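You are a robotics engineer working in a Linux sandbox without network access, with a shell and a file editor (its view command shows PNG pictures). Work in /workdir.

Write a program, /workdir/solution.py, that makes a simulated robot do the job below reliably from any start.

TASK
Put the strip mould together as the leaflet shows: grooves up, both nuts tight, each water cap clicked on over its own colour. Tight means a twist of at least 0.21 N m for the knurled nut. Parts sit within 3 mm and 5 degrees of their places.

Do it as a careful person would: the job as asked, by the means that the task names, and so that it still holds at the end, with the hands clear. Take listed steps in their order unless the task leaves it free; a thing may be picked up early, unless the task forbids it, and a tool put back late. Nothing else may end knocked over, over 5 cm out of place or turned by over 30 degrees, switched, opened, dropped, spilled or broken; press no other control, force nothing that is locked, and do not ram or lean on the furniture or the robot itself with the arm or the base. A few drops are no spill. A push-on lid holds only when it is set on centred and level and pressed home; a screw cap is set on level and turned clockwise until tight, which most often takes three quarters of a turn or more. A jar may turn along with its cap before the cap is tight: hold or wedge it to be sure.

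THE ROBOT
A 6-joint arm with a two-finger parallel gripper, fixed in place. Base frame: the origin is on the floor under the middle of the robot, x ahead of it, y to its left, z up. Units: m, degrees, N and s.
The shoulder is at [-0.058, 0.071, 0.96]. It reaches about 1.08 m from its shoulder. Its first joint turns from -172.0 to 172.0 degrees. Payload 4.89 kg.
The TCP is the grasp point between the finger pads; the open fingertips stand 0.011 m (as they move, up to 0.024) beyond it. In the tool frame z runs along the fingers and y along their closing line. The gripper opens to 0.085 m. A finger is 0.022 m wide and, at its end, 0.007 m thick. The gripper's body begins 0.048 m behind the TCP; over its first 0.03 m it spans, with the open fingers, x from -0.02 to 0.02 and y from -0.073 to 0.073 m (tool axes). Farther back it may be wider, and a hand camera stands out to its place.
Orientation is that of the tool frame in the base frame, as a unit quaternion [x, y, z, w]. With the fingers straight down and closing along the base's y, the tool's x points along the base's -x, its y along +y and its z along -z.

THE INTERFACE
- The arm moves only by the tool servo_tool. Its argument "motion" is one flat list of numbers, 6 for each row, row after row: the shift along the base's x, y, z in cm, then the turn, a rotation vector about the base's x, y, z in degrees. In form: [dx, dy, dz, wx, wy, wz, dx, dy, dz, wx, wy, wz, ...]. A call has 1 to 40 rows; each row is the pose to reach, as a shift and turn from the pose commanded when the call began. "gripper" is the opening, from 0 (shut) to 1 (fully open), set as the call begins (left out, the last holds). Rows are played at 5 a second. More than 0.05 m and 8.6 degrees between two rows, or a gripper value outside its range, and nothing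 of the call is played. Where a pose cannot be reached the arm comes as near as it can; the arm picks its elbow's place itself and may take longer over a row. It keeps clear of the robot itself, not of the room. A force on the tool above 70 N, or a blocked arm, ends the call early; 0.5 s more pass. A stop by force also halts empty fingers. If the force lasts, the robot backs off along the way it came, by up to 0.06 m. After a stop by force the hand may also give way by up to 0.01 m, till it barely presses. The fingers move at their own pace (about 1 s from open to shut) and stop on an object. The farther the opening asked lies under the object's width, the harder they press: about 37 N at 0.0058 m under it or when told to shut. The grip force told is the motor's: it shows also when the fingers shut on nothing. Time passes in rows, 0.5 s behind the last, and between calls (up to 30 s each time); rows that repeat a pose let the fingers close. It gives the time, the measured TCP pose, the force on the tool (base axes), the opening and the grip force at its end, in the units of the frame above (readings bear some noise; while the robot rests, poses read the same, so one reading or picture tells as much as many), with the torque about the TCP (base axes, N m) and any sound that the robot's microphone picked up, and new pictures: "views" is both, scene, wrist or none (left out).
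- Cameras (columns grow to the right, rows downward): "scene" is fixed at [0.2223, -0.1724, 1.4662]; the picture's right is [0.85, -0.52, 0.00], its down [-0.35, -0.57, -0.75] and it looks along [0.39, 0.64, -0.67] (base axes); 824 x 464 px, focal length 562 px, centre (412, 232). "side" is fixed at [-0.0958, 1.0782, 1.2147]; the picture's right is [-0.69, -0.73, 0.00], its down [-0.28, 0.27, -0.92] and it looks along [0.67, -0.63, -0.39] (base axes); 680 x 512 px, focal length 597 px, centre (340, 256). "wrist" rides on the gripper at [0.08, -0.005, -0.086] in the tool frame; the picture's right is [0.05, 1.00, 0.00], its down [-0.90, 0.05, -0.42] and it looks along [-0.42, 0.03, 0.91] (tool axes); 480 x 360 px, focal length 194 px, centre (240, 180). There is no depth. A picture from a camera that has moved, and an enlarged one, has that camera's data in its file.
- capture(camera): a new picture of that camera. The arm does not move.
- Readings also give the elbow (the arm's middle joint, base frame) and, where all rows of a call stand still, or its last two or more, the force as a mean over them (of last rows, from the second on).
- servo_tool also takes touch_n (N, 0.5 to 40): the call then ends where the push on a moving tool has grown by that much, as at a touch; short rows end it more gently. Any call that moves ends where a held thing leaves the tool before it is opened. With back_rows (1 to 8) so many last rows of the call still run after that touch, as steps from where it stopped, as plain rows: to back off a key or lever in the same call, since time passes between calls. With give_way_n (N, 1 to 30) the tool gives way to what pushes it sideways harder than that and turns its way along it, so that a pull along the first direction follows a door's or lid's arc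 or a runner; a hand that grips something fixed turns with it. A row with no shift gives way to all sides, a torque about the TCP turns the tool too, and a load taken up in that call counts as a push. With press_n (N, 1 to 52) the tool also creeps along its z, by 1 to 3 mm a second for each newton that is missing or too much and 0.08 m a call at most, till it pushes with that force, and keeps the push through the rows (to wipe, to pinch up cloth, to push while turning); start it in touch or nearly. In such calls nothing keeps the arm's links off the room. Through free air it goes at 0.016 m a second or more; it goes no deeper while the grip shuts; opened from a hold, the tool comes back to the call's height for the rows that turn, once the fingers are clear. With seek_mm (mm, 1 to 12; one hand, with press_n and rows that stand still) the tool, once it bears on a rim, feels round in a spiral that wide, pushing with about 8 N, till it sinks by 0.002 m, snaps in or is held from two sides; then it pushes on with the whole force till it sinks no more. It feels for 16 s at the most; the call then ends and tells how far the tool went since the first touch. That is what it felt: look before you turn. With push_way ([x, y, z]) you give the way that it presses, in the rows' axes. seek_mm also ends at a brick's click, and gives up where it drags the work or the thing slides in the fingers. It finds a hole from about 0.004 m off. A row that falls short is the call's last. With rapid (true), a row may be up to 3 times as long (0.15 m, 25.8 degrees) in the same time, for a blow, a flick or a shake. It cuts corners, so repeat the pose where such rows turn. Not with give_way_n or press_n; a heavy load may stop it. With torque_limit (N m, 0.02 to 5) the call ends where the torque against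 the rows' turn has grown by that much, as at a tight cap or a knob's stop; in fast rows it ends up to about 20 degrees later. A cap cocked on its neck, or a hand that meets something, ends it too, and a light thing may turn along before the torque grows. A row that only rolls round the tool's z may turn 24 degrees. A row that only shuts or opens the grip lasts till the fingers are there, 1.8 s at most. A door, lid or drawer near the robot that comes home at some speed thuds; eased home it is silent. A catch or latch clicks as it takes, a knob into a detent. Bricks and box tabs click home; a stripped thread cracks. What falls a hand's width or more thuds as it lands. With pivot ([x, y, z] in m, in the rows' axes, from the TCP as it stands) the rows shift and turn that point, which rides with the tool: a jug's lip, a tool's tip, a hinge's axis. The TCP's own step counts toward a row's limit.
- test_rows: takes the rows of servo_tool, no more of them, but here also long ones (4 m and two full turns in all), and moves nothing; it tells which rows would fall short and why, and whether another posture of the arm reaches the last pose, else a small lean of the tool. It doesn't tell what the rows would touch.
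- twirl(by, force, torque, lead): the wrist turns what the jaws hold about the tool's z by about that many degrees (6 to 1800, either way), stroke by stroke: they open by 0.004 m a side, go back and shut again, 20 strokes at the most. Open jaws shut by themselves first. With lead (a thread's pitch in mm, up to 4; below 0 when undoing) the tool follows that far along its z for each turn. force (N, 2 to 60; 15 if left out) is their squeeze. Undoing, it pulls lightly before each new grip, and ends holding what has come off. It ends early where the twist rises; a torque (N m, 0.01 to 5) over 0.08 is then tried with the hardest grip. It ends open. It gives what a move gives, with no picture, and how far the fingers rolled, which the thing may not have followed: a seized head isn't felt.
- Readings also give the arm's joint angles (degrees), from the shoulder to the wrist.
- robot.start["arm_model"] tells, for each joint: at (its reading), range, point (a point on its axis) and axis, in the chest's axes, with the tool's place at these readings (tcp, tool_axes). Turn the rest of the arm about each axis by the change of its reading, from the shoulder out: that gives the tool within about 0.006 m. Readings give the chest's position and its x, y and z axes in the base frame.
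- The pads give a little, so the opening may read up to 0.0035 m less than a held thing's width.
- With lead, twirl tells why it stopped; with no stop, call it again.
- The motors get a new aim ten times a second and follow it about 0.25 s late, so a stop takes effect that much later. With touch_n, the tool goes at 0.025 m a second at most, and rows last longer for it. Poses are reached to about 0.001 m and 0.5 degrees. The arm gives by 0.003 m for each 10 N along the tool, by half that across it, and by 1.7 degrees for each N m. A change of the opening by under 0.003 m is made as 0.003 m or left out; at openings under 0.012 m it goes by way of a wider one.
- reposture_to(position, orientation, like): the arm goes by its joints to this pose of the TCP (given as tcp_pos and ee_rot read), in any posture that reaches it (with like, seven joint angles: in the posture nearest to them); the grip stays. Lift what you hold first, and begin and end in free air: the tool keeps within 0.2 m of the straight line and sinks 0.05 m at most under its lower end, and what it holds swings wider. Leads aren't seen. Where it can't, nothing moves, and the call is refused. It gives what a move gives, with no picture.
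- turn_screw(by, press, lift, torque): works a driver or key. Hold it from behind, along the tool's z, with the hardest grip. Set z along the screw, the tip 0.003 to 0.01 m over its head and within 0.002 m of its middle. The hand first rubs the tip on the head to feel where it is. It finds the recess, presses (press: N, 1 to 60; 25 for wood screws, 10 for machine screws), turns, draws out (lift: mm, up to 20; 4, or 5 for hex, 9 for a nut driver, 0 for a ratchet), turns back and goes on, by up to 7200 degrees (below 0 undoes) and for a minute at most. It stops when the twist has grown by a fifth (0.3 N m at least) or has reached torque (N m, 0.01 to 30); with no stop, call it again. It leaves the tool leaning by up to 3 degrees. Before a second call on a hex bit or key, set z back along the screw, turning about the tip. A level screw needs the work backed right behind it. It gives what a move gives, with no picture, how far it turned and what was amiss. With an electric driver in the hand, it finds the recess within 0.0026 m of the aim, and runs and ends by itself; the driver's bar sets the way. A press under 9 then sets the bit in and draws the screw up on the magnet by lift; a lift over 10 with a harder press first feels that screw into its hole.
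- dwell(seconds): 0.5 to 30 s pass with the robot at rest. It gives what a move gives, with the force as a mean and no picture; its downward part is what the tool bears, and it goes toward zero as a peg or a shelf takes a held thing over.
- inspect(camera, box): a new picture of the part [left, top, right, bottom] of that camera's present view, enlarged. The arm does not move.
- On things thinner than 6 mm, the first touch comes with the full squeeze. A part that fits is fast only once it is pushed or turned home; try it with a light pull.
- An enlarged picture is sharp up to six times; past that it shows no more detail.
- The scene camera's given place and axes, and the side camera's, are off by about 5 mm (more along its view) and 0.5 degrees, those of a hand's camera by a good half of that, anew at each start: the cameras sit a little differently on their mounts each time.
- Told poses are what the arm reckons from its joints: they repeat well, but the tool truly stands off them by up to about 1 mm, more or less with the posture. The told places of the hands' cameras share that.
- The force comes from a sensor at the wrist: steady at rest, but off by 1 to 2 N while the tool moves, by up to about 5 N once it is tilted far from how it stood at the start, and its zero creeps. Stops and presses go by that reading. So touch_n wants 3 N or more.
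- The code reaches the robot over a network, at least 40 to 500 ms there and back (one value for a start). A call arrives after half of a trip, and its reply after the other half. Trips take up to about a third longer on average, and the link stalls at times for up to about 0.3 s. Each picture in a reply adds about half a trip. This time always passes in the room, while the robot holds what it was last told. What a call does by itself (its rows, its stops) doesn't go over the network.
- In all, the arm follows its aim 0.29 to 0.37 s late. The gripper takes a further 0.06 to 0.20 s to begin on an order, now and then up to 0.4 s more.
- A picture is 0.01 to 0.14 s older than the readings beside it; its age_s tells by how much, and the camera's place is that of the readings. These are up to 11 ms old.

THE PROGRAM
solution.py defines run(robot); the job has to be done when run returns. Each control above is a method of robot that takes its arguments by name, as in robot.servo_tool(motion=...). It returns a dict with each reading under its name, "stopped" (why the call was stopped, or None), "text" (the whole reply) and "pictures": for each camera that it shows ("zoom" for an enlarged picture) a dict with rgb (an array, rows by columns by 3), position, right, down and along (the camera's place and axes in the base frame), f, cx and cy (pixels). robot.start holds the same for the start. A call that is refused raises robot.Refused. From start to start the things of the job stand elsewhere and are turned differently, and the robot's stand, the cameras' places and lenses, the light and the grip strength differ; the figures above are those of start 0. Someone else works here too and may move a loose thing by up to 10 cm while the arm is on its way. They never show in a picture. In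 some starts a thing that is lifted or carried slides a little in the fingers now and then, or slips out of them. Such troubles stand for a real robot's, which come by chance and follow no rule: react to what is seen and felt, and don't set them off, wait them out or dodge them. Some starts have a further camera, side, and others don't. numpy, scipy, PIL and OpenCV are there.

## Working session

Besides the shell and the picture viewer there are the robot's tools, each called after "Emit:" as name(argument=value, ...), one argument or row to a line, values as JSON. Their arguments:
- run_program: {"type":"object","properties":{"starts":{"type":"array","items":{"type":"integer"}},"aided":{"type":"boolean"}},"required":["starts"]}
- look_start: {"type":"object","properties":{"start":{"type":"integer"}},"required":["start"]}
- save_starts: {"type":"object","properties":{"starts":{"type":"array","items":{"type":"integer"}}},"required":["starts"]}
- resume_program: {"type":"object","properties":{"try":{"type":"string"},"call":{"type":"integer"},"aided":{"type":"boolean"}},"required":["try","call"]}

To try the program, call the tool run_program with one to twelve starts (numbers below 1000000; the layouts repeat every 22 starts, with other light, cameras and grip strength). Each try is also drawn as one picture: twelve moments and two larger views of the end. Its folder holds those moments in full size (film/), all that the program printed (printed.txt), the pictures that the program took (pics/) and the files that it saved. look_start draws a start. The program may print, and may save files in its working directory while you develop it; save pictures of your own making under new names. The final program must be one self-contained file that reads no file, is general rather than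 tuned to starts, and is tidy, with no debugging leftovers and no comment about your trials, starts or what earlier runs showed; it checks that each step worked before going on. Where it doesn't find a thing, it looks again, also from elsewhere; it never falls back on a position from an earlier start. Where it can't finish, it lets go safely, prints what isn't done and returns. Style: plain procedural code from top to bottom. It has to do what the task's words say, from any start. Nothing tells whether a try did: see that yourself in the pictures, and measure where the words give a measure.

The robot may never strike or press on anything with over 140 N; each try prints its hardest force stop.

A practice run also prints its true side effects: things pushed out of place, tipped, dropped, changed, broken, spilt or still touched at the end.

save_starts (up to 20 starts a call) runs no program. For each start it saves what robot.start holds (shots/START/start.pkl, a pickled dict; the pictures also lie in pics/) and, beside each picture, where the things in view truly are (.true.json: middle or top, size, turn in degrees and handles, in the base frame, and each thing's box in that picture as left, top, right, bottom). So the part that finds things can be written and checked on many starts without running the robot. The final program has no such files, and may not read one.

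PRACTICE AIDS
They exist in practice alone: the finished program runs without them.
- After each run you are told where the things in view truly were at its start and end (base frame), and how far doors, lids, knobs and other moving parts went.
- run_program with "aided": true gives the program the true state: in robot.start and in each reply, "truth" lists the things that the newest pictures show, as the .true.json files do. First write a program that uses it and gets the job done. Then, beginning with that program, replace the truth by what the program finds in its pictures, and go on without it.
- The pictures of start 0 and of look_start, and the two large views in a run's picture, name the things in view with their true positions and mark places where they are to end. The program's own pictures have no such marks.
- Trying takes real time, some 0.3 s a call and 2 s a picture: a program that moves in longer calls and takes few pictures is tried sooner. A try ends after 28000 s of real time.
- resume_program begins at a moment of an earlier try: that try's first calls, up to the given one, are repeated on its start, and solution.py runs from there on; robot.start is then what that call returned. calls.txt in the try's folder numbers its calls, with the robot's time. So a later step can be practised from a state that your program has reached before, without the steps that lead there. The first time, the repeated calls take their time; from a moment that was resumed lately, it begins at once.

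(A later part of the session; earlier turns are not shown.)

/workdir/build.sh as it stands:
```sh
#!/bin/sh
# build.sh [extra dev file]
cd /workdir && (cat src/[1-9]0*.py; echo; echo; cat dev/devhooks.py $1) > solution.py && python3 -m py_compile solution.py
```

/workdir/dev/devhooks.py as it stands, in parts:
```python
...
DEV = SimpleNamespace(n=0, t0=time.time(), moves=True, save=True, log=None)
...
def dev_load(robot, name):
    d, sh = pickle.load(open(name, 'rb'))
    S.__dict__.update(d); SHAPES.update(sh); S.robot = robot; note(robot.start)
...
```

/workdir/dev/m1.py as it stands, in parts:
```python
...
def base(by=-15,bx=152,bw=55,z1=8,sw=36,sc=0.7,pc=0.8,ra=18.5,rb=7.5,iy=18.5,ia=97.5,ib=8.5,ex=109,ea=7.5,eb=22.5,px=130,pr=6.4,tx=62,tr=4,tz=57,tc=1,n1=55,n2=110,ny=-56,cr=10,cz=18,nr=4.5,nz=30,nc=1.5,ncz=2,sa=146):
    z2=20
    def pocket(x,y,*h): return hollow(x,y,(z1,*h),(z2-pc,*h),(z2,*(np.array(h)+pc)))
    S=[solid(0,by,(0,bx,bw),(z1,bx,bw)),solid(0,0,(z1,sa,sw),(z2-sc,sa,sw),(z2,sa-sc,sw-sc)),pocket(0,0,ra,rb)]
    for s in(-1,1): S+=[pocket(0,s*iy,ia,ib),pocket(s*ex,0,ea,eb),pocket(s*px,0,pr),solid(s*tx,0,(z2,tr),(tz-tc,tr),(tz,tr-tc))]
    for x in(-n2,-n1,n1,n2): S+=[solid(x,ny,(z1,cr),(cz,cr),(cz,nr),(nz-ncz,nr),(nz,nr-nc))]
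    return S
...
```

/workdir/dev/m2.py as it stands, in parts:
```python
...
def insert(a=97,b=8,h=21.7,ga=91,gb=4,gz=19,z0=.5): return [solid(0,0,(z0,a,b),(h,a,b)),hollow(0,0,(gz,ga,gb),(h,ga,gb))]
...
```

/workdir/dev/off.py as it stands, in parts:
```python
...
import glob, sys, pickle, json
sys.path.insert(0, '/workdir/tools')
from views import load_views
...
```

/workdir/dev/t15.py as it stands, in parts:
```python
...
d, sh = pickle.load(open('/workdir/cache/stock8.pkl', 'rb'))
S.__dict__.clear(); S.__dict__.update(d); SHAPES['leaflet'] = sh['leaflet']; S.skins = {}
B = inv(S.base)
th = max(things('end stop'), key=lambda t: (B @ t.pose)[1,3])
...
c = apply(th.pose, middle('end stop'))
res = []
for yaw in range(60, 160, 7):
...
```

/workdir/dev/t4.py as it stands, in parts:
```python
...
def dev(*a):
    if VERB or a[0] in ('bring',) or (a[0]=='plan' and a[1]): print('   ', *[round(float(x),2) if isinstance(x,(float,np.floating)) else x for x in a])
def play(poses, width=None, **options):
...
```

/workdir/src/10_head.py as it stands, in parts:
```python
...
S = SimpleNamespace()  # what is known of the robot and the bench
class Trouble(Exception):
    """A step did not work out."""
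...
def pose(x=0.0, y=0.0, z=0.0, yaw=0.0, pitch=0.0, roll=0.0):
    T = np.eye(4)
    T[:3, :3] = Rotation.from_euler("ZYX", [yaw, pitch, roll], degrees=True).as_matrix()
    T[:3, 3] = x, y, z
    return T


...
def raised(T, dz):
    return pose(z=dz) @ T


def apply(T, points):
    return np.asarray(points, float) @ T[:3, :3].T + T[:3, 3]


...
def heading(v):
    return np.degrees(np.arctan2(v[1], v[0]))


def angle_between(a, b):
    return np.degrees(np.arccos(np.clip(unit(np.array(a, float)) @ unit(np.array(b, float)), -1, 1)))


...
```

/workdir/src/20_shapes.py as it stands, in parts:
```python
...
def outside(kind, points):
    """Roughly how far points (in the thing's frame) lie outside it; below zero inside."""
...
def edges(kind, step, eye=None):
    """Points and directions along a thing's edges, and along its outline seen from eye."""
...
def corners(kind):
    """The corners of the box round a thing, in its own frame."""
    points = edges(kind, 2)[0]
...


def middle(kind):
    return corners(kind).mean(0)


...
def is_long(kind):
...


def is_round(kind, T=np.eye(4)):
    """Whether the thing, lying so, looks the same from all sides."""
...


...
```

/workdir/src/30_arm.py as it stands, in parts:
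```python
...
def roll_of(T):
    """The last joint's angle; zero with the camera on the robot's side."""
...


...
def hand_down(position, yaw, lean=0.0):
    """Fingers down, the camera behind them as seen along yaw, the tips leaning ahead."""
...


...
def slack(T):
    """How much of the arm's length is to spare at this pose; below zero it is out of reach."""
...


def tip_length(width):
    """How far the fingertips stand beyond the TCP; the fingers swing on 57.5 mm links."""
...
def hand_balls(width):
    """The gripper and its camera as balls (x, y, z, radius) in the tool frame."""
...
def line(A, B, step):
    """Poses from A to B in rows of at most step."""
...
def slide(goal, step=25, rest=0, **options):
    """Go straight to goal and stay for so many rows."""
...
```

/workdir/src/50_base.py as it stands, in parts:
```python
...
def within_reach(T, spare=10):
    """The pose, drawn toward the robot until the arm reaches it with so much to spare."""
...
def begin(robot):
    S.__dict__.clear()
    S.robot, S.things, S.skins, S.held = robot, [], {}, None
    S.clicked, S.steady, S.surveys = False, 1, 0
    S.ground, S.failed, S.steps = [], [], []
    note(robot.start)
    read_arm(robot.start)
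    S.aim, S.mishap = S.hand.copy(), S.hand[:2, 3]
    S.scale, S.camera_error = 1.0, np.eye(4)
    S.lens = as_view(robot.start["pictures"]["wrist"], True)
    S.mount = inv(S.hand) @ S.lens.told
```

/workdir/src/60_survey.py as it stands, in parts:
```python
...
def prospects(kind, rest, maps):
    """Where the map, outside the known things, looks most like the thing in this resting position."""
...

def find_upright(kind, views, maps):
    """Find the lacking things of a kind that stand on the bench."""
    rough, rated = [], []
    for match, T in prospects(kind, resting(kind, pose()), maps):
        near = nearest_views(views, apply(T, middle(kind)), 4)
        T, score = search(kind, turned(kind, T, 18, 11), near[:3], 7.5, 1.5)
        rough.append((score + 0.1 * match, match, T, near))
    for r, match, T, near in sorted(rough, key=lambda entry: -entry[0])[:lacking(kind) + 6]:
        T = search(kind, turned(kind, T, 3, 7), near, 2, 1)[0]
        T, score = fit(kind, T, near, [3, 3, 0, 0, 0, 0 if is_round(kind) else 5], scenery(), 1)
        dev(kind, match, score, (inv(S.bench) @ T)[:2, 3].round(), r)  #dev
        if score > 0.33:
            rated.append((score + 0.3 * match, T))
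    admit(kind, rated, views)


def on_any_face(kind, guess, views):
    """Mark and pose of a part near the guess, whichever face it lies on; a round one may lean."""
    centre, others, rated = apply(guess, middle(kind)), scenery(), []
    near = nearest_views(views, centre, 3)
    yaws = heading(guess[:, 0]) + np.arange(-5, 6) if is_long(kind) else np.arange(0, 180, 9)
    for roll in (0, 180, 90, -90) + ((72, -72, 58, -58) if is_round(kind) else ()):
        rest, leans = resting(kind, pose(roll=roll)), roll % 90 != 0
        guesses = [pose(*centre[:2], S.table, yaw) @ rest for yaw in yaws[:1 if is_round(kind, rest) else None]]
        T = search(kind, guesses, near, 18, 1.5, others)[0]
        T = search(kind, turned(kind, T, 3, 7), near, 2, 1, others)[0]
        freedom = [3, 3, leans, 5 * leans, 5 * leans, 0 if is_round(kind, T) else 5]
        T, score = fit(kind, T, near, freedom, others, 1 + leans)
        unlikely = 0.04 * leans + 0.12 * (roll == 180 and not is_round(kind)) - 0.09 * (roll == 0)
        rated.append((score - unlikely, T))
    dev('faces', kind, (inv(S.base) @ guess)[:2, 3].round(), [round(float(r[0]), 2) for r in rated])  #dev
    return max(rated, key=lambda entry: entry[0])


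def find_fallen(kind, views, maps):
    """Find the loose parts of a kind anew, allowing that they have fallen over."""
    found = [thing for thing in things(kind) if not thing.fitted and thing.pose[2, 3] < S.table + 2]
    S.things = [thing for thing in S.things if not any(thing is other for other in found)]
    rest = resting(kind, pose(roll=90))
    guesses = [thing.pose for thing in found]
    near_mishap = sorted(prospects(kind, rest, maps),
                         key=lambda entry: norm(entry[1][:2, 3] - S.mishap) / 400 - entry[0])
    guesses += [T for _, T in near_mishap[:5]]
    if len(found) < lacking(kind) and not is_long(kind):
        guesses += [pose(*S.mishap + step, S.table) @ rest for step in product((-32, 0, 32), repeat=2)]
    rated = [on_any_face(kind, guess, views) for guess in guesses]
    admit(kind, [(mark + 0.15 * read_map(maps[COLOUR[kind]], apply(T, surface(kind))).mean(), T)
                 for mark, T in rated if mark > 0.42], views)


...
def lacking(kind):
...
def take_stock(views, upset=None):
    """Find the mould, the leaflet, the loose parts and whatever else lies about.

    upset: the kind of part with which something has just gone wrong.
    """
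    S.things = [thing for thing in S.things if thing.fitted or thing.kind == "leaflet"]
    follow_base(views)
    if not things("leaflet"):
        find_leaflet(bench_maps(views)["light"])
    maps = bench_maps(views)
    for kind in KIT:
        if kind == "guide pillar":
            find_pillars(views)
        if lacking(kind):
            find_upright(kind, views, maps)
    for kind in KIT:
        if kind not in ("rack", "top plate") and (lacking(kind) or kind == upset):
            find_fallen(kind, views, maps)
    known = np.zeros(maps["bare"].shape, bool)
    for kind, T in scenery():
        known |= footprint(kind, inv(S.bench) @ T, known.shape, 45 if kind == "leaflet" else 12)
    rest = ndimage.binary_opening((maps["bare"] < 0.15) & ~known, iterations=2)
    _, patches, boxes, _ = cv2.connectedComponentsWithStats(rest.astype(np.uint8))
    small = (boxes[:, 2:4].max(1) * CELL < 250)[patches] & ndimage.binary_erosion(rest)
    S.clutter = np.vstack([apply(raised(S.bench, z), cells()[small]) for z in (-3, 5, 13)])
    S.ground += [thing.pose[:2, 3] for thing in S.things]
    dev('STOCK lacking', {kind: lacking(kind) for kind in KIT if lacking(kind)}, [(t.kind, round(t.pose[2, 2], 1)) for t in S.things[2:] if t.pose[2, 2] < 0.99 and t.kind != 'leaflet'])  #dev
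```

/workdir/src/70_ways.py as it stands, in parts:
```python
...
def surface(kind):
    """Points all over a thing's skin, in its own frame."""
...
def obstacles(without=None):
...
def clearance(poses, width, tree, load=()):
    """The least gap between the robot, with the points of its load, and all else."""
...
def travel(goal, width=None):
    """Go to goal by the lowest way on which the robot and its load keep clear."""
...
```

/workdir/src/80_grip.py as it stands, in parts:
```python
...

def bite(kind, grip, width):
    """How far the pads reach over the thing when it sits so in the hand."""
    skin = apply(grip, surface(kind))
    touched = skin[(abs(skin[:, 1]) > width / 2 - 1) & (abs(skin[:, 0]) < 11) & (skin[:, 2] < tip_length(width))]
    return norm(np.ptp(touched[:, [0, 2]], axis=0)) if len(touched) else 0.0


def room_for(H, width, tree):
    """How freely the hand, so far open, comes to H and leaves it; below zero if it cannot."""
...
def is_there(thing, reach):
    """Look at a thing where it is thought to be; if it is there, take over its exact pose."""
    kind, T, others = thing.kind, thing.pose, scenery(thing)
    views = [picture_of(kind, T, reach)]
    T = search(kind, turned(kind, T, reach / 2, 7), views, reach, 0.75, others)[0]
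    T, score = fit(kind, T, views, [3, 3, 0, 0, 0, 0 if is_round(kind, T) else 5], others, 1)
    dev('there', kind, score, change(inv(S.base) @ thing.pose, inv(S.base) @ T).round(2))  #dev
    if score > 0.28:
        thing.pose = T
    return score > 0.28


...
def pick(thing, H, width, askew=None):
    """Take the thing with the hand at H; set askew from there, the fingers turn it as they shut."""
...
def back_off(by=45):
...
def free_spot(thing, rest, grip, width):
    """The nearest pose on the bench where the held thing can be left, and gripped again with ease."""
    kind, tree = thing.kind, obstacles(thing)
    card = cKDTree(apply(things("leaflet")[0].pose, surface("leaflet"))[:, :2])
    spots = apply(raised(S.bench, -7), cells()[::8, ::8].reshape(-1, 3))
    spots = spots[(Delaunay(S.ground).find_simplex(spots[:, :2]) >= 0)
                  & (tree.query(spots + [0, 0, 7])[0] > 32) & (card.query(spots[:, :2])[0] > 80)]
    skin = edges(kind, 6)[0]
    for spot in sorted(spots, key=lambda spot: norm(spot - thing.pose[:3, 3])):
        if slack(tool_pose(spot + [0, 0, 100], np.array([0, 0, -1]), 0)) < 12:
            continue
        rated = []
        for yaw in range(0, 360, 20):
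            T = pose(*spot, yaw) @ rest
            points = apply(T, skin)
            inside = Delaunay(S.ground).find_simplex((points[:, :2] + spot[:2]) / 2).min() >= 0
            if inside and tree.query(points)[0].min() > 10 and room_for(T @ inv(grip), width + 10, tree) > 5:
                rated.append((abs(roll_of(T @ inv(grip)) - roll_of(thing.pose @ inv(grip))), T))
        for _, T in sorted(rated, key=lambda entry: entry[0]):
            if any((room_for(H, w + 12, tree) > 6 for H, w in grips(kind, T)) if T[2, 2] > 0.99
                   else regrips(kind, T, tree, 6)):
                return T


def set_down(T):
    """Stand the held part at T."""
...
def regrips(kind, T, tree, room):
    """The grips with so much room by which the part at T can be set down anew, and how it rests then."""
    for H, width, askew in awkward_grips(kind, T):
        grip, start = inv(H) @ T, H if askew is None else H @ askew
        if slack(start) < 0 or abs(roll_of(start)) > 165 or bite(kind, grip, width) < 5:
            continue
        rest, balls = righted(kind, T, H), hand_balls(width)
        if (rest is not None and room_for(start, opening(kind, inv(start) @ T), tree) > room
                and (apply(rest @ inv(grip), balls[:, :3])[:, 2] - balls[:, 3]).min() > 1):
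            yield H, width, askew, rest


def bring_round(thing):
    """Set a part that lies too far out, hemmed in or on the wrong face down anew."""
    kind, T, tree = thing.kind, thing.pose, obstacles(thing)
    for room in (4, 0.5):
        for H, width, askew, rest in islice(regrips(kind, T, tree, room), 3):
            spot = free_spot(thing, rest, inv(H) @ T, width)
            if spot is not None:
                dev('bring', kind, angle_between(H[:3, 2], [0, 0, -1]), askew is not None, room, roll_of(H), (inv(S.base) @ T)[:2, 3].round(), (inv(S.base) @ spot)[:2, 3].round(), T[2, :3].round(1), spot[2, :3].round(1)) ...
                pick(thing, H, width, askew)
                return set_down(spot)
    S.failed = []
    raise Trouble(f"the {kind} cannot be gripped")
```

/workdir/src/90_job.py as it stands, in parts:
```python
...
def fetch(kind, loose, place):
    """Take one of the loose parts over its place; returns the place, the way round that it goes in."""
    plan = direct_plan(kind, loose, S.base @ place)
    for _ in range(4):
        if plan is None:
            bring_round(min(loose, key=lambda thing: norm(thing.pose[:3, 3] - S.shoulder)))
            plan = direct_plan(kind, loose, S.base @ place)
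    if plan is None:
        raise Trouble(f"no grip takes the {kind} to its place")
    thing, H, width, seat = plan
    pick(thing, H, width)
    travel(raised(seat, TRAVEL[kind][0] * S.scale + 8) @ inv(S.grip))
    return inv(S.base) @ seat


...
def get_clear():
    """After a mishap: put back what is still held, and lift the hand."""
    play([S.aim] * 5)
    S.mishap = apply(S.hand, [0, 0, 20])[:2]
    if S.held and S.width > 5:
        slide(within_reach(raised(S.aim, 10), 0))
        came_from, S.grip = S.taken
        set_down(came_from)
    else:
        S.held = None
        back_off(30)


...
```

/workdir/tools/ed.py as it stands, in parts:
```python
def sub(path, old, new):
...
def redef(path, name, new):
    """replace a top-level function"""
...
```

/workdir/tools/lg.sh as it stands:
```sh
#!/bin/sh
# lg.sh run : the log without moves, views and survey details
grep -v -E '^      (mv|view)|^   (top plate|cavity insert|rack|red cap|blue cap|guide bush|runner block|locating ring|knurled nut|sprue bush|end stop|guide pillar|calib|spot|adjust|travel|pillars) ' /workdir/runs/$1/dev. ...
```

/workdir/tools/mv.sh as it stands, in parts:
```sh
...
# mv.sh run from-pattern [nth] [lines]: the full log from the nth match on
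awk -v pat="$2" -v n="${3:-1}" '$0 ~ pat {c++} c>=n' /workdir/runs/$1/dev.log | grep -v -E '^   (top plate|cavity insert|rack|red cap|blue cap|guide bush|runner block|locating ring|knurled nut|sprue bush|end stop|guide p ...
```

```bash
cd /workdir && python3 - <<'EOF'
import sys; sys.path.insert(0,'/workdir/tools')
from ed import *
redef('80_grip.py', 'bite', '''
def bite(kind, grip, width):
    """How far the pads reach over the thing when it sits so in the hand."""
    pad = np.array(list(product(range(-11, 12), [width / 2 - 0.15], tip_length(width) - np.arange(30))))
    touched = pad[outside(kind, apply(inv(grip), pad)) < 0]
    return norm(np.ptp(touched, axis=0)) if len(touched) else 0.0
''')
sub('80_grip.py', 'bite(kind, grip, width) < 5', 'bite(kind, grip, width) < 7')
redef('80_grip.py', 'bring_round', '''
def bring_round(loose):
    """Set one of the parts, which lie too far out, hemmed in or on the wrong face, down anew."""
    for room, thing in product((4, 0.5), sorted(loose, key=lambda thing: norm(thing.pose[:3, 3] - S.shoulder))):
        kind, T = thing.kind, thing.pose
        for H, width, askew, rest in islice(regrips(kind, T, obstacles(thing), room), 3):
            spot = free_spot(thing, rest, inv(H) @ T, width)
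            if spot is not None:
                dev('bring', kind, angle_between(H[:3, 2], [0, 0, -1]), askew is not None, room, roll_of(H), (inv(S.base) @ T)[:2, 3].round(), (inv(S.base) @ spot)[:2, 3].round(), T[2, :3].round(1), spot[2, :3].round(1))  #dev
                pick(thing, H, width, askew)
                return set_down(spot)
    S.failed = []
    raise Trouble(f"the {loose[0].kind} cannot be gripped")
''')
sub('90_job.py', "bring_round(min(loose, key=lambda thing: norm(thing.pose[:3, 3] - S.shoulder)))", "bring_round(loose)")
EOF
(python3 -u dev/t4.py -f 0 > /tmp/o1.txt 2>&1 &  python3 -u dev/t4.py -f 3 12 > /tmp/o2.txt 2>&1; wait); cat /tmp/o1.txt /tmp/o2.txt | grep -v "time\|plan " | grep -A1 "pillar\|TROUBLE\|LAY\|cap 4" | cut -c1-120; for k in 0 12; do tail -n 2 runs/018_start$k/calls.txt | cut -c1-100; done
```

```text
LAYOUT 0
    bring runner block 40.0 False 4 -126.01 [ 381. -153.] [ 375. -143.] [0. 1. 0.] [0. 0. 1.]
--
    bring guide pillar 40.0 False 0.5 10.66 [280.  -8.] [295. -15.] [ 0. -1.  0.] [0. 0. 1.]
      bite 11 [ 2. -0.  2.]
    bring guide pillar 8.0 False 0.5 -77.25 [300.  23.] [311.  17.] [0.1 0.9 0.5] [-0. -0.  1.]
      bite 11 [-0. -0.  3.]
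  TROUBLE guide bush [130.   0.] the guide bush cannot be gripped ['put_in', 'fetch', 'bring_round']
    bring sprue bush 16.0 False 0.5 72.14 [ 371. -243.] [ 327. -175.] [0.  0.9 0.4] [-0. -0.  1.]
--
    bring red cap 40.0 False 4 -0.2 [416. -79.] [409. -88.] [ 0.  0. -1.] [ 1.  0. -0.]
      bite 7 [ 3. -0.  2.]
    bring red cap 48.0 False 4 -10.03 [409. -88.] [407. -79.] [ 1.  0. -0.] [ 0. -0.  1.]
      bite 8 [-1.  0.  1.]
    bring blue cap 40.0 False 4 9.8 [ 241. -168.] [ 246. -184.] [ 0.  0. -1.] [ 1.  0. -0.]
      bite 7 [ 3. -0.  2.]
    bring blue cap 48.0 False 4 8.02 [ 246. -184.] [ 247. -175.] [ 1.  0. -0.] [0. 0. 1.]
      bite 8 [-1. -0.  1.]
--
LAYOUT 3
    bring runner block 40.0 False 4 41.13 [-384. -202.] [-377. -190.] [ 0. -1.  0.] [0. 0. 1.]
--
    bring guide pillar 40.0 False 4 -69.16 [291. -57.] [295. -63.] [ 0.1 -0.9  0.4] [-0.  0.  1.]
      bite 11 [-5. -0.  6.]
  TROUBLE guide pillar [130.   0.] no guide pillar is found ['put_in']
  TROUBLE sprue bush [0. 0.] the sprue bush cannot be gripped ['put_in', 'fetch', 'bring_round']
  TROUBLE blue cap [ 55. -56.] the blue cap cannot be gripped ['put_in', 'fetch', 'bring_round']
    bring red cap 40.0 False 4 -10.76 [292.  50.] [301.  56.] [ 0.  0. -1.] [-1.  0. -0.]
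      bite 7 [-3. -0.  2.]
    bring red cap 48.0 False 4 -149.95 [301.  56.] [295.  49.] [-1.  0. -0.] [0. 0. 1.]
      bite 8 [-1. -0.  1.]
--
LAYOUT 12
    bring cavity insert 16.0 False 4 -149.15 [-275.   65.] [-217.   17.] [0. 0. 1.] [0. 0. 1.]
--
    bring guide pillar 16.0 False 4 -79.18 [271. -11.] [327. -63.] [ 0.  -0.8  0.6] [-0.  0.  1.]
      bite 13 [-1. -0.  4.]
    bring guide pillar 24.0 False 0.5 -50.37 [249. -80.] [ 295. -111.] [0.2 0.8 0.5] [-0. -0.  1.]
      bite 13 [-2. -0.  5.]
--
  TROUBLE sprue bush [0. 0.] the sprue bush cannot be gripped ['put_in', 'fetch', 'bring_round']
  TROUBLE locating ring [0. 0.] the locating ring cannot be gripped ['put_in', 'fetch', 'bring_round']
  TROUBLE red cap [-53. -54.] the red cap cannot be gripped ['put_in', 'fetch', 'bring_round']
  TROUBLE red cap [107. -54.] the red cap cannot be gripped ['put_in', 'fetch', 'bring_round']
  rows 2200
322 370.0 s inspect
323 370.2 s capture
301 383.7 s inspect
302 384.1 s capture
```

```bash
cd /workdir && python3 - <<'EOF'
import sys; sys.path.insert(0,'/workdir/tools')
from ed import *
sub('80_grip.py', 'bite(kind, grip, width) < 7', 'bite(kind, grip, width) < 4 + room')
sub('80_grip.py', 'else regrips(kind, T, tree, 6)', 'else regrips(kind, T, tree, 3)')
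EOF
cat > dev/e10.py <<'EOF'
def begin(robot):
    for k in (0, 3, 12):
        d = pickle.load(open('/workdir/runs/018_start%d/stock.pkl' % k, 'rb'))[0]
        if norm(d['hand'][:3, 3] - np.array(robot.start['tcp_pos']) * 1000) < 3: break
    dev_load(robot, '/workdir/runs/018_start%d/stock.pkl' % k)
    dev_load(robot, '/workdir/cache/fallen%d.pkl' % k)
    S.aim = S.hand.copy(); DEV.first = True; DEV.skip_nuts = k != 0
_survey, _take_stock = survey, take_stock
def survey(): return None if DEV.first else _survey()
def take_stock(*a):
    if not DEV.first: _take_stock(*a)
    DEV.first = False
EOF
./build.sh dev/e10.py
```

```text
(no output)
```

Emit:
resume_program(
  try="018_start0",
  call=323,
)

```text
start 0: the program ran to its end; ended at 1520 s after 987 calls; force stops 0; side effects: none; picture: runs/019_start0/film.png
truly, at the start (base frame, m): mould base middle [0.678, 0.551, 0.764], turned -81.0 degrees; guide pillar middle [0.709, 0.32, 0.768], turned 48.0 degrees; cavity insert middle [0.514, 0.697, 0.747], turned 13.0 degrees; end stop middle [0.499, 0.816, 0.747], turned 135.0 degrees; guide bush middle [0.818, 0.283, 0.746], turned 88.0 degrees; guide pillar middle [0.754, 0.32, 0.768], turned -172.0 degrees; cavity insert middle [0.61, 0.792, 0.747], turned 1.0 degrees; end stop middle [0.636, 0.24, 0.747], turned -35.0 degrees; guide bush middle [0.5, 0.221, 0.746], turned 93.0 degrees; runner block middle [0.601, 0.153, 0.747], turned -165.0 degrees; top plate middle [0.557, 0.523, 0.742], turned -79.0 degrees; sprue bush middle [0.508, 0.152, 0.747], turned -14.0 degrees; locating ring middle [0.513, 0.325, 0.74], turned -64.0 degrees; knurled nut middle [0.509, 0.426, 0.743], turned 128.0 degrees; knurled nut middle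 [0.686, 0.839, 0.743], turned -16.0 degrees; blue water cap middle [0.457, 0.515, 0.745], turned -88.0 degrees
truly, at the end (base frame, m): mould base middle [0.678, 0.551, 0.764], turned -81.0 degrees; guide pillar middle [0.712, 0.425, 0.772], turned -67.0 degrees; cavity insert middle [0.712, 0.557, 0.755], turned 99.0 degrees; end stop middle [0.709, 0.446, 0.755], turned 99.0 degrees; guide bush middle [0.673, 0.682, 0.777], turned 118.0 degrees; guide pillar middle [0.673, 0.682, 0.772], turned 178.0 degrees; cavity insert middle [0.674, 0.551, 0.755], turned 99.0 degrees; end stop middle [0.676, 0.662, 0.755], turned 99.0 degrees; guide bush middle [0.712, 0.425, 0.777], turned -94.0 degrees; runner block middle [0.693, 0.554, 0.755], turned -81.0 degrees; top plate middle [0.693, 0.554, 0.772], turned -81.0 degrees; sprue bush middle [0.509, 0.141, 0.746], turned -2.0 degrees; locating ring middle [0.534, 0.332, 0.74], turned -40.0 degrees; knurled nut middle [0.522, 0.442, 0.743], turned 48.0 degrees; knurled nut middle [0.686, 0.839, 0.743], turned -16.0 degrees; blue water cap middle [0.457, 0.515, 0.745], turned -93.0 degrees
Setback: the fingers met something
Setback: no guide pillar is found
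Setback: no guide pillar is found
Setback: the guide bush is not where it was
Setback: no sprue bush is found
Setback: no sprue bush is found
Setback: no sprue bush is found
Setback: no sprue bush is found
Setback: no sprue bush is found
Not done: sprue bush, locating ring, knurled nut, knurled nut, blue cap, red cap, blue cap, red cap
```

```bash
cd /workdir && tools/lg.sh 019_start0 150 | grep -v "^ faces\|follow base\|^ base " | awk '/===== guide pillar/{p=1} p' | cut -c1-135 | head -110
```

```text
===== guide pillar [-130. 0.]
 bring guide pillar 40.0 False 0.5 10.661 [279. -9.] [294. -15.] [ 0. -1. 0.] [0. 0. 1.]
 there guide pillar 0.75 [-2.97 0.88 0. 0. 0. -0.06]
TROUBLE the fingers met something
 STOCK lacking {'sprue bush': 1, 'guide pillar': 1} [('guide bush', (-1.0)), ('guide pillar', (0.5))]
===== guide pillar [-130. 0.]
 AT SEAT guide pillar 0.238 [ 6.62 -6.97 11.71 1.65 -2.8 0. ]
 bring guide pillar 8.0 False 0.5 -77.227 [300. 23.] [311. 17.] [0.2 0.9 0.5] [-0. -0. 1.]
 there guide pillar 0.543 [ 0.68 0.28 0. -0. 0. -0.22]
 there guide pillar 0.417 [ 0.39 -0.13 0. -0. 0. -0.41]
 grip 0.155 [-0.01 -0.06 0.08 0. 0. 0. ]
 load guide pillar 0.409 [ 0.16 -0.24 0. -0. -0. -0. ] 0.506 [ 0.54 -0.31 -1.06 -0. -0.59 -0. ]
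 plan 6 15.186
 there guide pillar 0.672 [-0.91 0.7 0. 0. 0. 0. ]
 there guide pillar 0.589 [-0.37 -0.1 0. 0. 0. 0. ]
 grip 0.064 [-0.15 0.53 0.76 0. 0. 0. ]
 load guide pillar 0.711 [ 0.2 -0.19 0.01 -0. -0.03 0. ] 0.529 [ 4.8 -0.16 6.05 -0. 11.32 0. ]
 LOWERED guide pillar (0, 0) [-0.2 -0.29 -0.21 0.08 0.11 -0.06] -0.21
 seated guide pillar 0.713 [-0.17 0.02 0. 0. 0. 0. ]
===== guide pillar [130. 0.]
 AT SEAT guide pillar 0.199 [-0.25 -0.92 11.58 6.36 -3.5 0. ]
TROUBLE no guide pillar is found
 STOCK lacking {'sprue bush': 1, 'guide pillar': 1} []
===== guide pillar [130. 0.]
 AT SEAT guide pillar 0.189 [-0.57 -1.61 12.71 6.76 -2.89 0. ]
TROUBLE no guide pillar is found
 STOCK lacking {'sprue bush': 1} [('guide pillar', (0.0))]
===== guide pillar [130. 0.]
 bring guide pillar 40.0 False 4 10.623 [280. -9.] [295. -15.] [ 0. -1. 0.] [0. 0. 1.]
 there guide pillar 0.733 [-2.93 0.15 0. -0. -0. -0.13]
 there guide pillar 0.855 [-0.22 0.21 0. -0. -0. 0.04]
 grip 0.019 [-0.35 0.38 0.14 0. 0. 0. ]
 load guide pillar 0.85 [-0.14 -0.16 0. 0. 0.01 0. ] 0.484 [ 8.88 -0.42 7.72 0. 12.2 0. ]
 plan 0 15.162
 there guide pillar 0.583 [ 0.24 -0.65 0. 0. 0. 0. ]
 there guide pillar 0.442 [0.36 0.22 0. 0. 0. 0. ]
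 grip 0.064 [ 0.03 -0.36 -0.64 0. 0. 0. ]
 load guide pillar 0.645 [ 0.57 0.39 0. 0. -0.05 -0. ] 0.427 [3.48 0.4 4.98 0. 9.83 0. ]
 LOWERED guide pillar (0, 0) [ 0.14 -0.18 0.11 0.39 0.03 -0.11] 0.108
 seated guide pillar 0.743 [ 0.1 0.47 -0.01 0. 0. 0. ]
===== top plate [0. 0.]
 plan 0 10.957
 there top plate 0.544 [ 0.18 0.4 0. 0. 0. -0.03]
 there top plate 0.567 [ 0.06 -0.13 0. 0. -0. 0.03]
 grip 0.087 [ 0.38 0.15 0.07 -0.09 0.07 0.03]
 load top plate 0.602 [-0.05 0.4 -0.04 -0.42 -0.05 -0.02] 0.608 [ 0.04 0.36 -0.23 -0.15 -0.1 -0.01]
 load top plate 0.622 [ 0.15 -0.25 -0.01 0.37 -0. -0.04] 0.624 [ 0.19 -0.27 -0.09 0.49 -0.03 -0.03]
 LOWERED top plate (0, 0) [ 0.13 0.08 -0.12 -0.17 0.11 -0.23] 0.279
 seated top plate 0.654 [-0.1 -0.02 0.25 0. -0. -0.19]
===== guide bush [-130. 0.]
 plan 6 10.84
 there guide bush 0.723 [-0.14 0.05 0. 0. 0. 0. ]
 there guide bush 0.624 [-0.28 0.14 0. 0. 0. 0. ]
 grip -0.419 [-0.42 0.26 0.21 0. 0. 0. ]
 load guide bush 0.627 [ 0.13 0.24 0. 0. 0.01 -0. ] 0.717 [ 0.31 0.26 0.15 -0. 1.85 -0. ]
 LOWERED guide bush (0, 0) [-0.34 -0.22 -0.16 0.16 0.1 0.04] -0.161
 seated guide bush 0.776 [-0. -0.33 -0.1 0. 0. 0. ]
===== guide bush [130. 0.]
 plan 0 10.52
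 there guide bush 0.278 [-0.18 -4.37 0. 0. 0. 0. ]
TROUBLE the guide bush is not where it was
 STOCK lacking {'sprue bush': 1} [('guide bush', (-1.0))]
===== guide bush [130. 0.]
 bring guide bush 48.0 False 0.5 6.801 [ 272. -220.] [ 277. -217.] [ 0. 0. -1.] [ 1. 0. -0.]
 there guide bush 0.559 [-0.71 -0.29 0. 0. 0. 0. ]
 there guide bush 0.632 [-0.16 0.5 0. 0. 0. 0. ]
 grip -0.741 [-0.1 0.27 -0.23 0. 0. 0. ]
 bring guide bush 40.0 False 4 7.498 [ 277. -217.] [ 279. -207.] [ 1. 0. -0.] [-0. -0. 1.]
 there guide bush 0.636 [ 0.68 -2.17 0. 0. 0. -0.42]
 there guide bush 0.683 [-0.37 -0.24 0. -0. -0. -0.38]
 grip -0.741 [ 0.26 0.35 -0.12 0. 0. 0. ]
 plan 0 10.551
 there guide bush 0.77 [ 0.21 -0.41 0. 0. 0. 0. ]
 there guide bush 0.635 [-0.38 -0.22 0. 0. 0. 0. ]
 grip 0.16 [-0.29 0.4 0.19 0. 0. 0. ]
 load guide bush 0.623 [-0.27 -0.17 0. 0. 0.02 -0. ] 0.694 [-0.31 -0.13 0.48 0. 1.83 -0. ]
 LOWERED guide bush (0, 0) [ 0.11 0.06 -0.16 -0.25 0.1 -0.03] -0.155
 seated guide bush 0.828 [-0.07 -0.31 -0.08 0. 0. 0. ]
===== sprue bush [0. 0.]
 AT SEAT sprue bush 0.178 [ 1.66 -16.95 3.39 -24.52 -3.91 -0. ]
TROUBLE no sprue bush is found
 STOCK lacking {'sprue bush': 1} []
===== sprue bush [0. 0.]
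 AT SEAT sprue bush 0.187 [ 1.45 -17.1 3.2 -25.09 -2.79 0. ]
TROUBLE no sprue bush is found
 STOCK lacking {'sprue bush': 1} []
===== sprue bush [0. 0.]
 AT SEAT sprue bush 0.179 [ 1.01 -17. 3.37 -24.92 -1.55 0. ]
TROUBLE no sprue bush is found
 STOCK lacking {'sprue bush': 1} []
===== sprue bush [0. 0.]
 AT SEAT sprue bush 0.183 [ 1.35 -16.21 2.24 -24.96 -2.99 -0. ]
TROUBLE no sprue bush is found
 STOCK lacking {'sprue bush': 1} []
===== sprue bush [0. 0.]
 AT SEAT sprue bush 0.18 [ 0.59 -17.75 3.92 -25.5 -0.74 -0. ]
TROUBLE no sprue bush is found
```

```bash
cd /workdir && python3 - <<'EOF'
import sys; sys.path.insert(0,'/workdir/tools')
from ed import *
sub('90_job.py', '''    S.mishap = apply(S.hand, [0, 0, 20])[:2]
    if S.held and S.width > 5:
        slide(within_reach(raised(S.aim, 10), 0))
        came_from, S.grip = S.taken
        set_down(came_from)
    else:
        S.held = None
        back_off(30)
''', '''    if S.held and S.width > 5:
        slide(within_reach(raised(S.aim, 10), 0))
        came_from, S.grip = S.taken
        return set_down(came_from)
    if S.held:
        S.held, S.dropped_at = None, apply(S.hand, [0, 0, 20])[:2]
    back_off(30)
''')
sub('50_base.py', "    S.aim, S.mishap = S.hand.copy(), S.hand[:2, 3]\n", "    S.aim, S.dropped_at = S.hand.copy(), None\n")
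sub('60_survey.py', '''    near_mishap = sorted(prospects(kind, rest, maps),
                         key=lambda entry: norm(entry[1][:2, 3] - S.mishap) / 400 - entry[0])
    guesses += [T for _, T in near_mishap[:5]]
    if len(found) < lacking(kind) and not is_long(kind):
        guesses += [pose(*S.mishap + step, S.table) @ rest for step in product((-32, 0, 32), repeat=2)]
''', '''    ground = Delaunay([spot + step for spot in S.ground for step in product((-30, 30), repeat=2)])
    likely = sorted(prospects(kind, rest, maps),
                    key=lambda entry: 0.6 * (ground.find_simplex(entry[1][:2, 3]) < 0) - entry[0])
    guesses += [T for _, T in likely[:8]]
    if S.dropped_at is not None and not is_long(kind):
        guesses += [pose(*S.dropped_at + step, S.table) @ rest for step in product((-32, 0, 32), repeat=2)]
''')
sub('60_survey.py', '''    S.ground += [thing.pose[:2, 3] for thing in S.things]
''', '')
sub('60_survey.py', '''            find_upright(kind, views, maps)
''', '''            find_upright(kind, views, maps)
    S.ground += [thing.pose[:2, 3] for thing in S.things]
''')
import glob, re, collections
d = collections.defaultdict(list)
for f in glob.glob('runs/01[24]_*/dev.log'):
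    prev = ''
    for l in open(f):
        w = l.split()
        if w[:1] == ['there']:
            d[(' '.join(w[1:3]), prev == 'there')].append(float(w[3]))
        if w and w[0] not in ('mv', 'view'): prev = w[0]
for k in sorted(d):
    if not k[1]: print(k, sorted(d[k])[:6], sorted(d[(k[0], True)])[:3])
EOF
grep -n "===== sprue" -B8 runs/019_start0/dev.log | grep mv | head -3 | cut -c1-80
```

```text
('blue cap', False) [0.541, 0.547, 0.57, 0.592, 0.6, 0.605] [0.398, 0.459, 0.538]
('cavity insert', False) [0.416, 0.48, 0.495, 0.498, 0.519, 0.525] [0.477, 0.494, 0.517]
('end stop', False) [0.66, 0.663, 0.683, 0.699, 0.741, 0.747] [0.326, 0.476, 0.481]
('guide bush', False) [0.427, 0.432, 0.438, 0.442, 0.444, 0.471] [0.456, 0.508, 0.509]
('guide pillar', False) [0.505, 0.509, 0.545, 0.556, 0.563, 0.569] [0.466, 0.504, 0.515]
('knurled nut', False) [0.435, 0.443, 0.449, 0.453, 0.458, 0.462] [0.296, 0.325, 0.402]
('locating ring', False) [0.485, 0.489, 0.547, 0.562, 0.569, 0.579] [0.376, 0.392, 0.491]
('red cap', False) [0.536, 0.563, 0.629, 0.631, 0.632, 0.641] [0.44, 0.441, 0.562]
('runner block', False) [0.408, 0.464, 0.474, 0.496, 0.508, 0.53] [0.485, 0.524, 0.563]
('sprue bush', False) [0.577, 0.659, 0.66, 0.687, 0.697, 0.718] [0.667, 0.677, 0.723]
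('top plate', False) [0.442, 0.447, 0.461, 0.483, 0.489, 0.49] [0.334, 0.335, 0.359]
861-      mv t=1198 n=1 {} p [130.4  -0.1 104. ] err [ 0.16  0.35 -0.4  -0.24 -0
862-      mv t=1203 n=20 {'touch_n': 10} p [130.3  -0.4  67.3] err [ 0.11  0.06 
864-      mv t=1205 n=1 {'gripper': 0.378} p [130.3  -0.4  67.4] err [ 0.11  0.0
```

```bash
cd /workdir && sed -i 's/    if score > 0.28:\n        thing.pose/X/' src/80_grip.py && python3 - <<'EOF'
import sys; sys.path.insert(0,'/workdir/tools')
from ed import *
sub('80_grip.py', '''    if score > 0.28:
        thing.pose = T
    return score > 0.28''', '''    if score > 0.31:
        thing.pose = T
    return score > 0.31''')
s = open('dev/t15.py').read()
s = s[:s.index('res = []')] + '''
from scipy.optimize import differential_evolution
n = th.pose[:3, 1]
def make(x):
    yaw, lean, spin, dx, dy, dz = x
    return hand_down(c + apply(pose(yaw=heading(S.base[:,0])), [dx, dy, dz]), yaw + heading(S.base[:,0]), lean) @ pose(z=-tip_length(14), yaw=spin)
def cost(x, most):
    H = make(x); g = inv(H) @ th.pose
    mid = apply(g, middle('end stop'))
    skin = apply(g, surface('end stop'))
    w = 2 * abs(skin[abs(skin[:, 0]) < 14, 1]).max(initial=0) + 6
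    balls = hand_balls(min(w, 85)); low = (apply(H, balls[:, :3])[:, 2] - balls[:, 3]).min() - S.table
    ang = min(angle_between(n, H[:3,1]), angle_between(-n, H[:3,1]))
    pen = max(0, ang - most) + max(0, 1 - slack(H)) + max(0, 1 - low) + max(0, abs(mid[0]) - 8) + max(0, mid[2] - tip_length(14) - 8)
    return -clearance([H, H @ pose(z=-15), H @ pose(z=-50)], min(w, 85), tree) + 3 * pen
for most in (35, 45):
    r = differential_evolution(cost, [(70, 140), (30, 75), (-90, 90), (-20, 20), (-20, 20), (-10, 15)], args=(most,), seed=1, maxiter=120, popsize=12, polish=False)
    print(most, round(r.fun, 1), r.x.round())
res = []
for yaw in range(80, 150, 8):
  for lean in range(32, 72, 8):
    for spin in (0, 90, 180, -90):
        H = hand_down(c + [0, 0, 11], yaw + heading(S.base[:,0]), lean)
        H = H @ pose(-(7 if spin % 180 else 11), z=-tip_length(0), yaw=spin)
        if slack(H) > 0: res.append((round(room_for(H, 0, tree), 1), round(clearance([H, raised(H, 10), raised(H, 10) @ pose(z=-50)], 0, tree), 1), yaw, lean, spin, round(slack(H)), round(roll_of(H))))
for r in sorted(res, key=lambda r: -r[1])[:8]: print(r)
'''
open('dev/t15.py','w').write(s.replace("S.skins = {}", "S.skins = {}; S.failed = []"))
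EOF
python3 dev/t15.py | sed 's/np.float64//g' | tail -10
```

```text
35 1.4 [ 95.  38.  22.  17. -14.  -3.]
45 -6.5 [107.  38.  79.  -5. -10.   4.]
((9.9), (9.9), 104, 48, 90, 5, 110)
((9.9), (9.9), 104, 48, -90, 5, -70)
((3.8), (4.5), 112, 40, 90, 4, 104)
((3.1), (3.4), 112, 48, 90, 17, 103)
((2.6), (2.6), 112, 48, -90, 17, -77)
((-1.5), (-1.5), 104, 56, 90, 9, 107)
((-1.5), (-1.5), 104, 56, -90, 9, -73)
((-3.1), (-1.8), 120, 40, 90, 12, 97)
```

```bash
cd /workdir && python3 - <<'EOF'
import sys; sys.path.insert(0,'/workdir/tools')
from ed import *
sub('80_grip.py', '''def bring_round(loose):''', '''def drags(thing):
    """Fingertip poses on a block's top, each with a shift along the block that brings it to hand."""
    kind, T, tree = thing.kind, thing.pose, obstacles(thing)
    top, skin = apply(T, [0, 0, corners(kind)[:, 2].max()]), apply(T, edges(kind, 6)[0])
    for distance in (50, -50, 80, -80, 120, -120):
        shift = T[:3, 0] * distance
        swept = skin + np.linspace(0.2, 1, 9)[:, None, None] * shift
        if (not is_on_bench(top + shift, 20) or tree.query(swept)[0].min() < 4
                or not any(regrips(kind, pose(*shift) @ T, tree, 3))):
            continue
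        for lean, yaw, spin in product(range(0, 57, 8), range(0, 360, 6), (90, -90)):
            H = hand_down(top, yaw, lean) @ pose(-7, z=-tip_length(0), yaw=spin)
            if all(room_for(pose(*shift * part) @ H, 0, tree) > 4 for part in (0, 0.5, 1)):
                yield H, shift


def drag(thing, H, shift):
    """Draw a block along the bench, with the shut fingers on its top."""
    on_it = inv(thing.pose) @ H
    travel(raised(H, 12) @ pose(z=-30), 0)
    if not is_there(thing, 8):
        raise Trouble(f"the {thing.kind} is not where it was")
    slide(raised(thing.pose @ on_it, 8))
    slide(raised(thing.pose @ on_it, -6), step=2, touch_n=4)
    bearing = raised(S.aim, -2)
    end = pose(*shift) @ bearing
    play([bearing] * 2 + line(bearing, end, 5) + [end] * 2 + line(end, raised(end, 15), 5))
    thing.pose = pose(*shift) @ thing.pose
    back_off(30)
    if not is_there(thing, 15):
        raise Trouble(f"the {thing.kind} did not come along")


def bring_round(loose):''')
sub('80_grip.py', '''                return set_down(spot)
    S.failed = []''', '''                return set_down(spot)
    for thing in loose:
        if thing.pose[2, 2] > 0.99 and not is_round(thing.kind):
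            for H, shift in drags(thing):
                dev('bring DRAG', angle_between(H[:3, 2], [0, 0, -1]), S.base[:3, :3].T @ shift)  #dev
                return drag(thing, H, shift)
    S.failed = []''')
sub('60_survey.py', '''def on_any_face(''', '''def is_on_bench(points, margin):
    """Whether points lie within the ground where things have been seen, or that near to it."""
    ground = Delaunay([spot + step for spot in S.ground for step in product((-margin, margin), repeat=2)])
    return ground.find_simplex(points[..., :2]) >= 0


def on_any_face(''')
sub('60_survey.py', '''    ground = Delaunay([spot + step for spot in S.ground for step in product((-30, 30), repeat=2)])
    likely = sorted(prospects(kind, rest, maps),
                    key=lambda entry: 0.6 * (ground.find_simplex(entry[1][:2, 3]) < 0) - entry[0])
''', '''    likely = sorted(prospects(kind, rest, maps), key=lambda entry: -entry[0] - 0.6 * is_on_bench(entry[1][:3, 3], 30))
''')
sub('80_grip.py', '''(Delaunay(S.ground).find_simplex(spots[:, :2]) >= 0)
                  & (tree''', '''is_on_bench(spots, 1) & (tree''')
sub('80_grip.py', '''            inside = Delaunay(S.ground).find_simplex((points[:, :2] + spot[:2]) / 2).min() >= 0
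            if inside and tree.query(points)[0].min() > 10 and room_for(T @ inv(grip), width + 10, tree) > 5:
''', '''            if (tree.query(points)[0].min() > 10 and is_on_bench((points + spot) / 2, 1).all()
                    and room_for(T @ inv(grip), width + 10, tree) > 5):
''')
EOF
python3 dev/t4.py 8 | cut -c1-150
```

```text
LAYOUT 8
   cavity insert time 8.0
    bring cavity insert 16.0 True 4 -102.03 [-393. -125.] [-313. -127.] [0. 0. 1.] [0. 0. 1.]
   cavity insert time 5.5
    bring end stop 40.0 True 4 -102.55 [-317.  108.] [-217.    1.] [0. 0. 1.] [-0.  0.  1.]
   end stop time 9.0
  rows 2317
```

```bash
cd /workdir && ./build.sh && rm -rf runs/00[2-9]_*/pics runs/01[0-7]_*/pics; df -h /workdir | tail -1
```

```text
/dev/vda        252G  2.7G   79G   4% /
```

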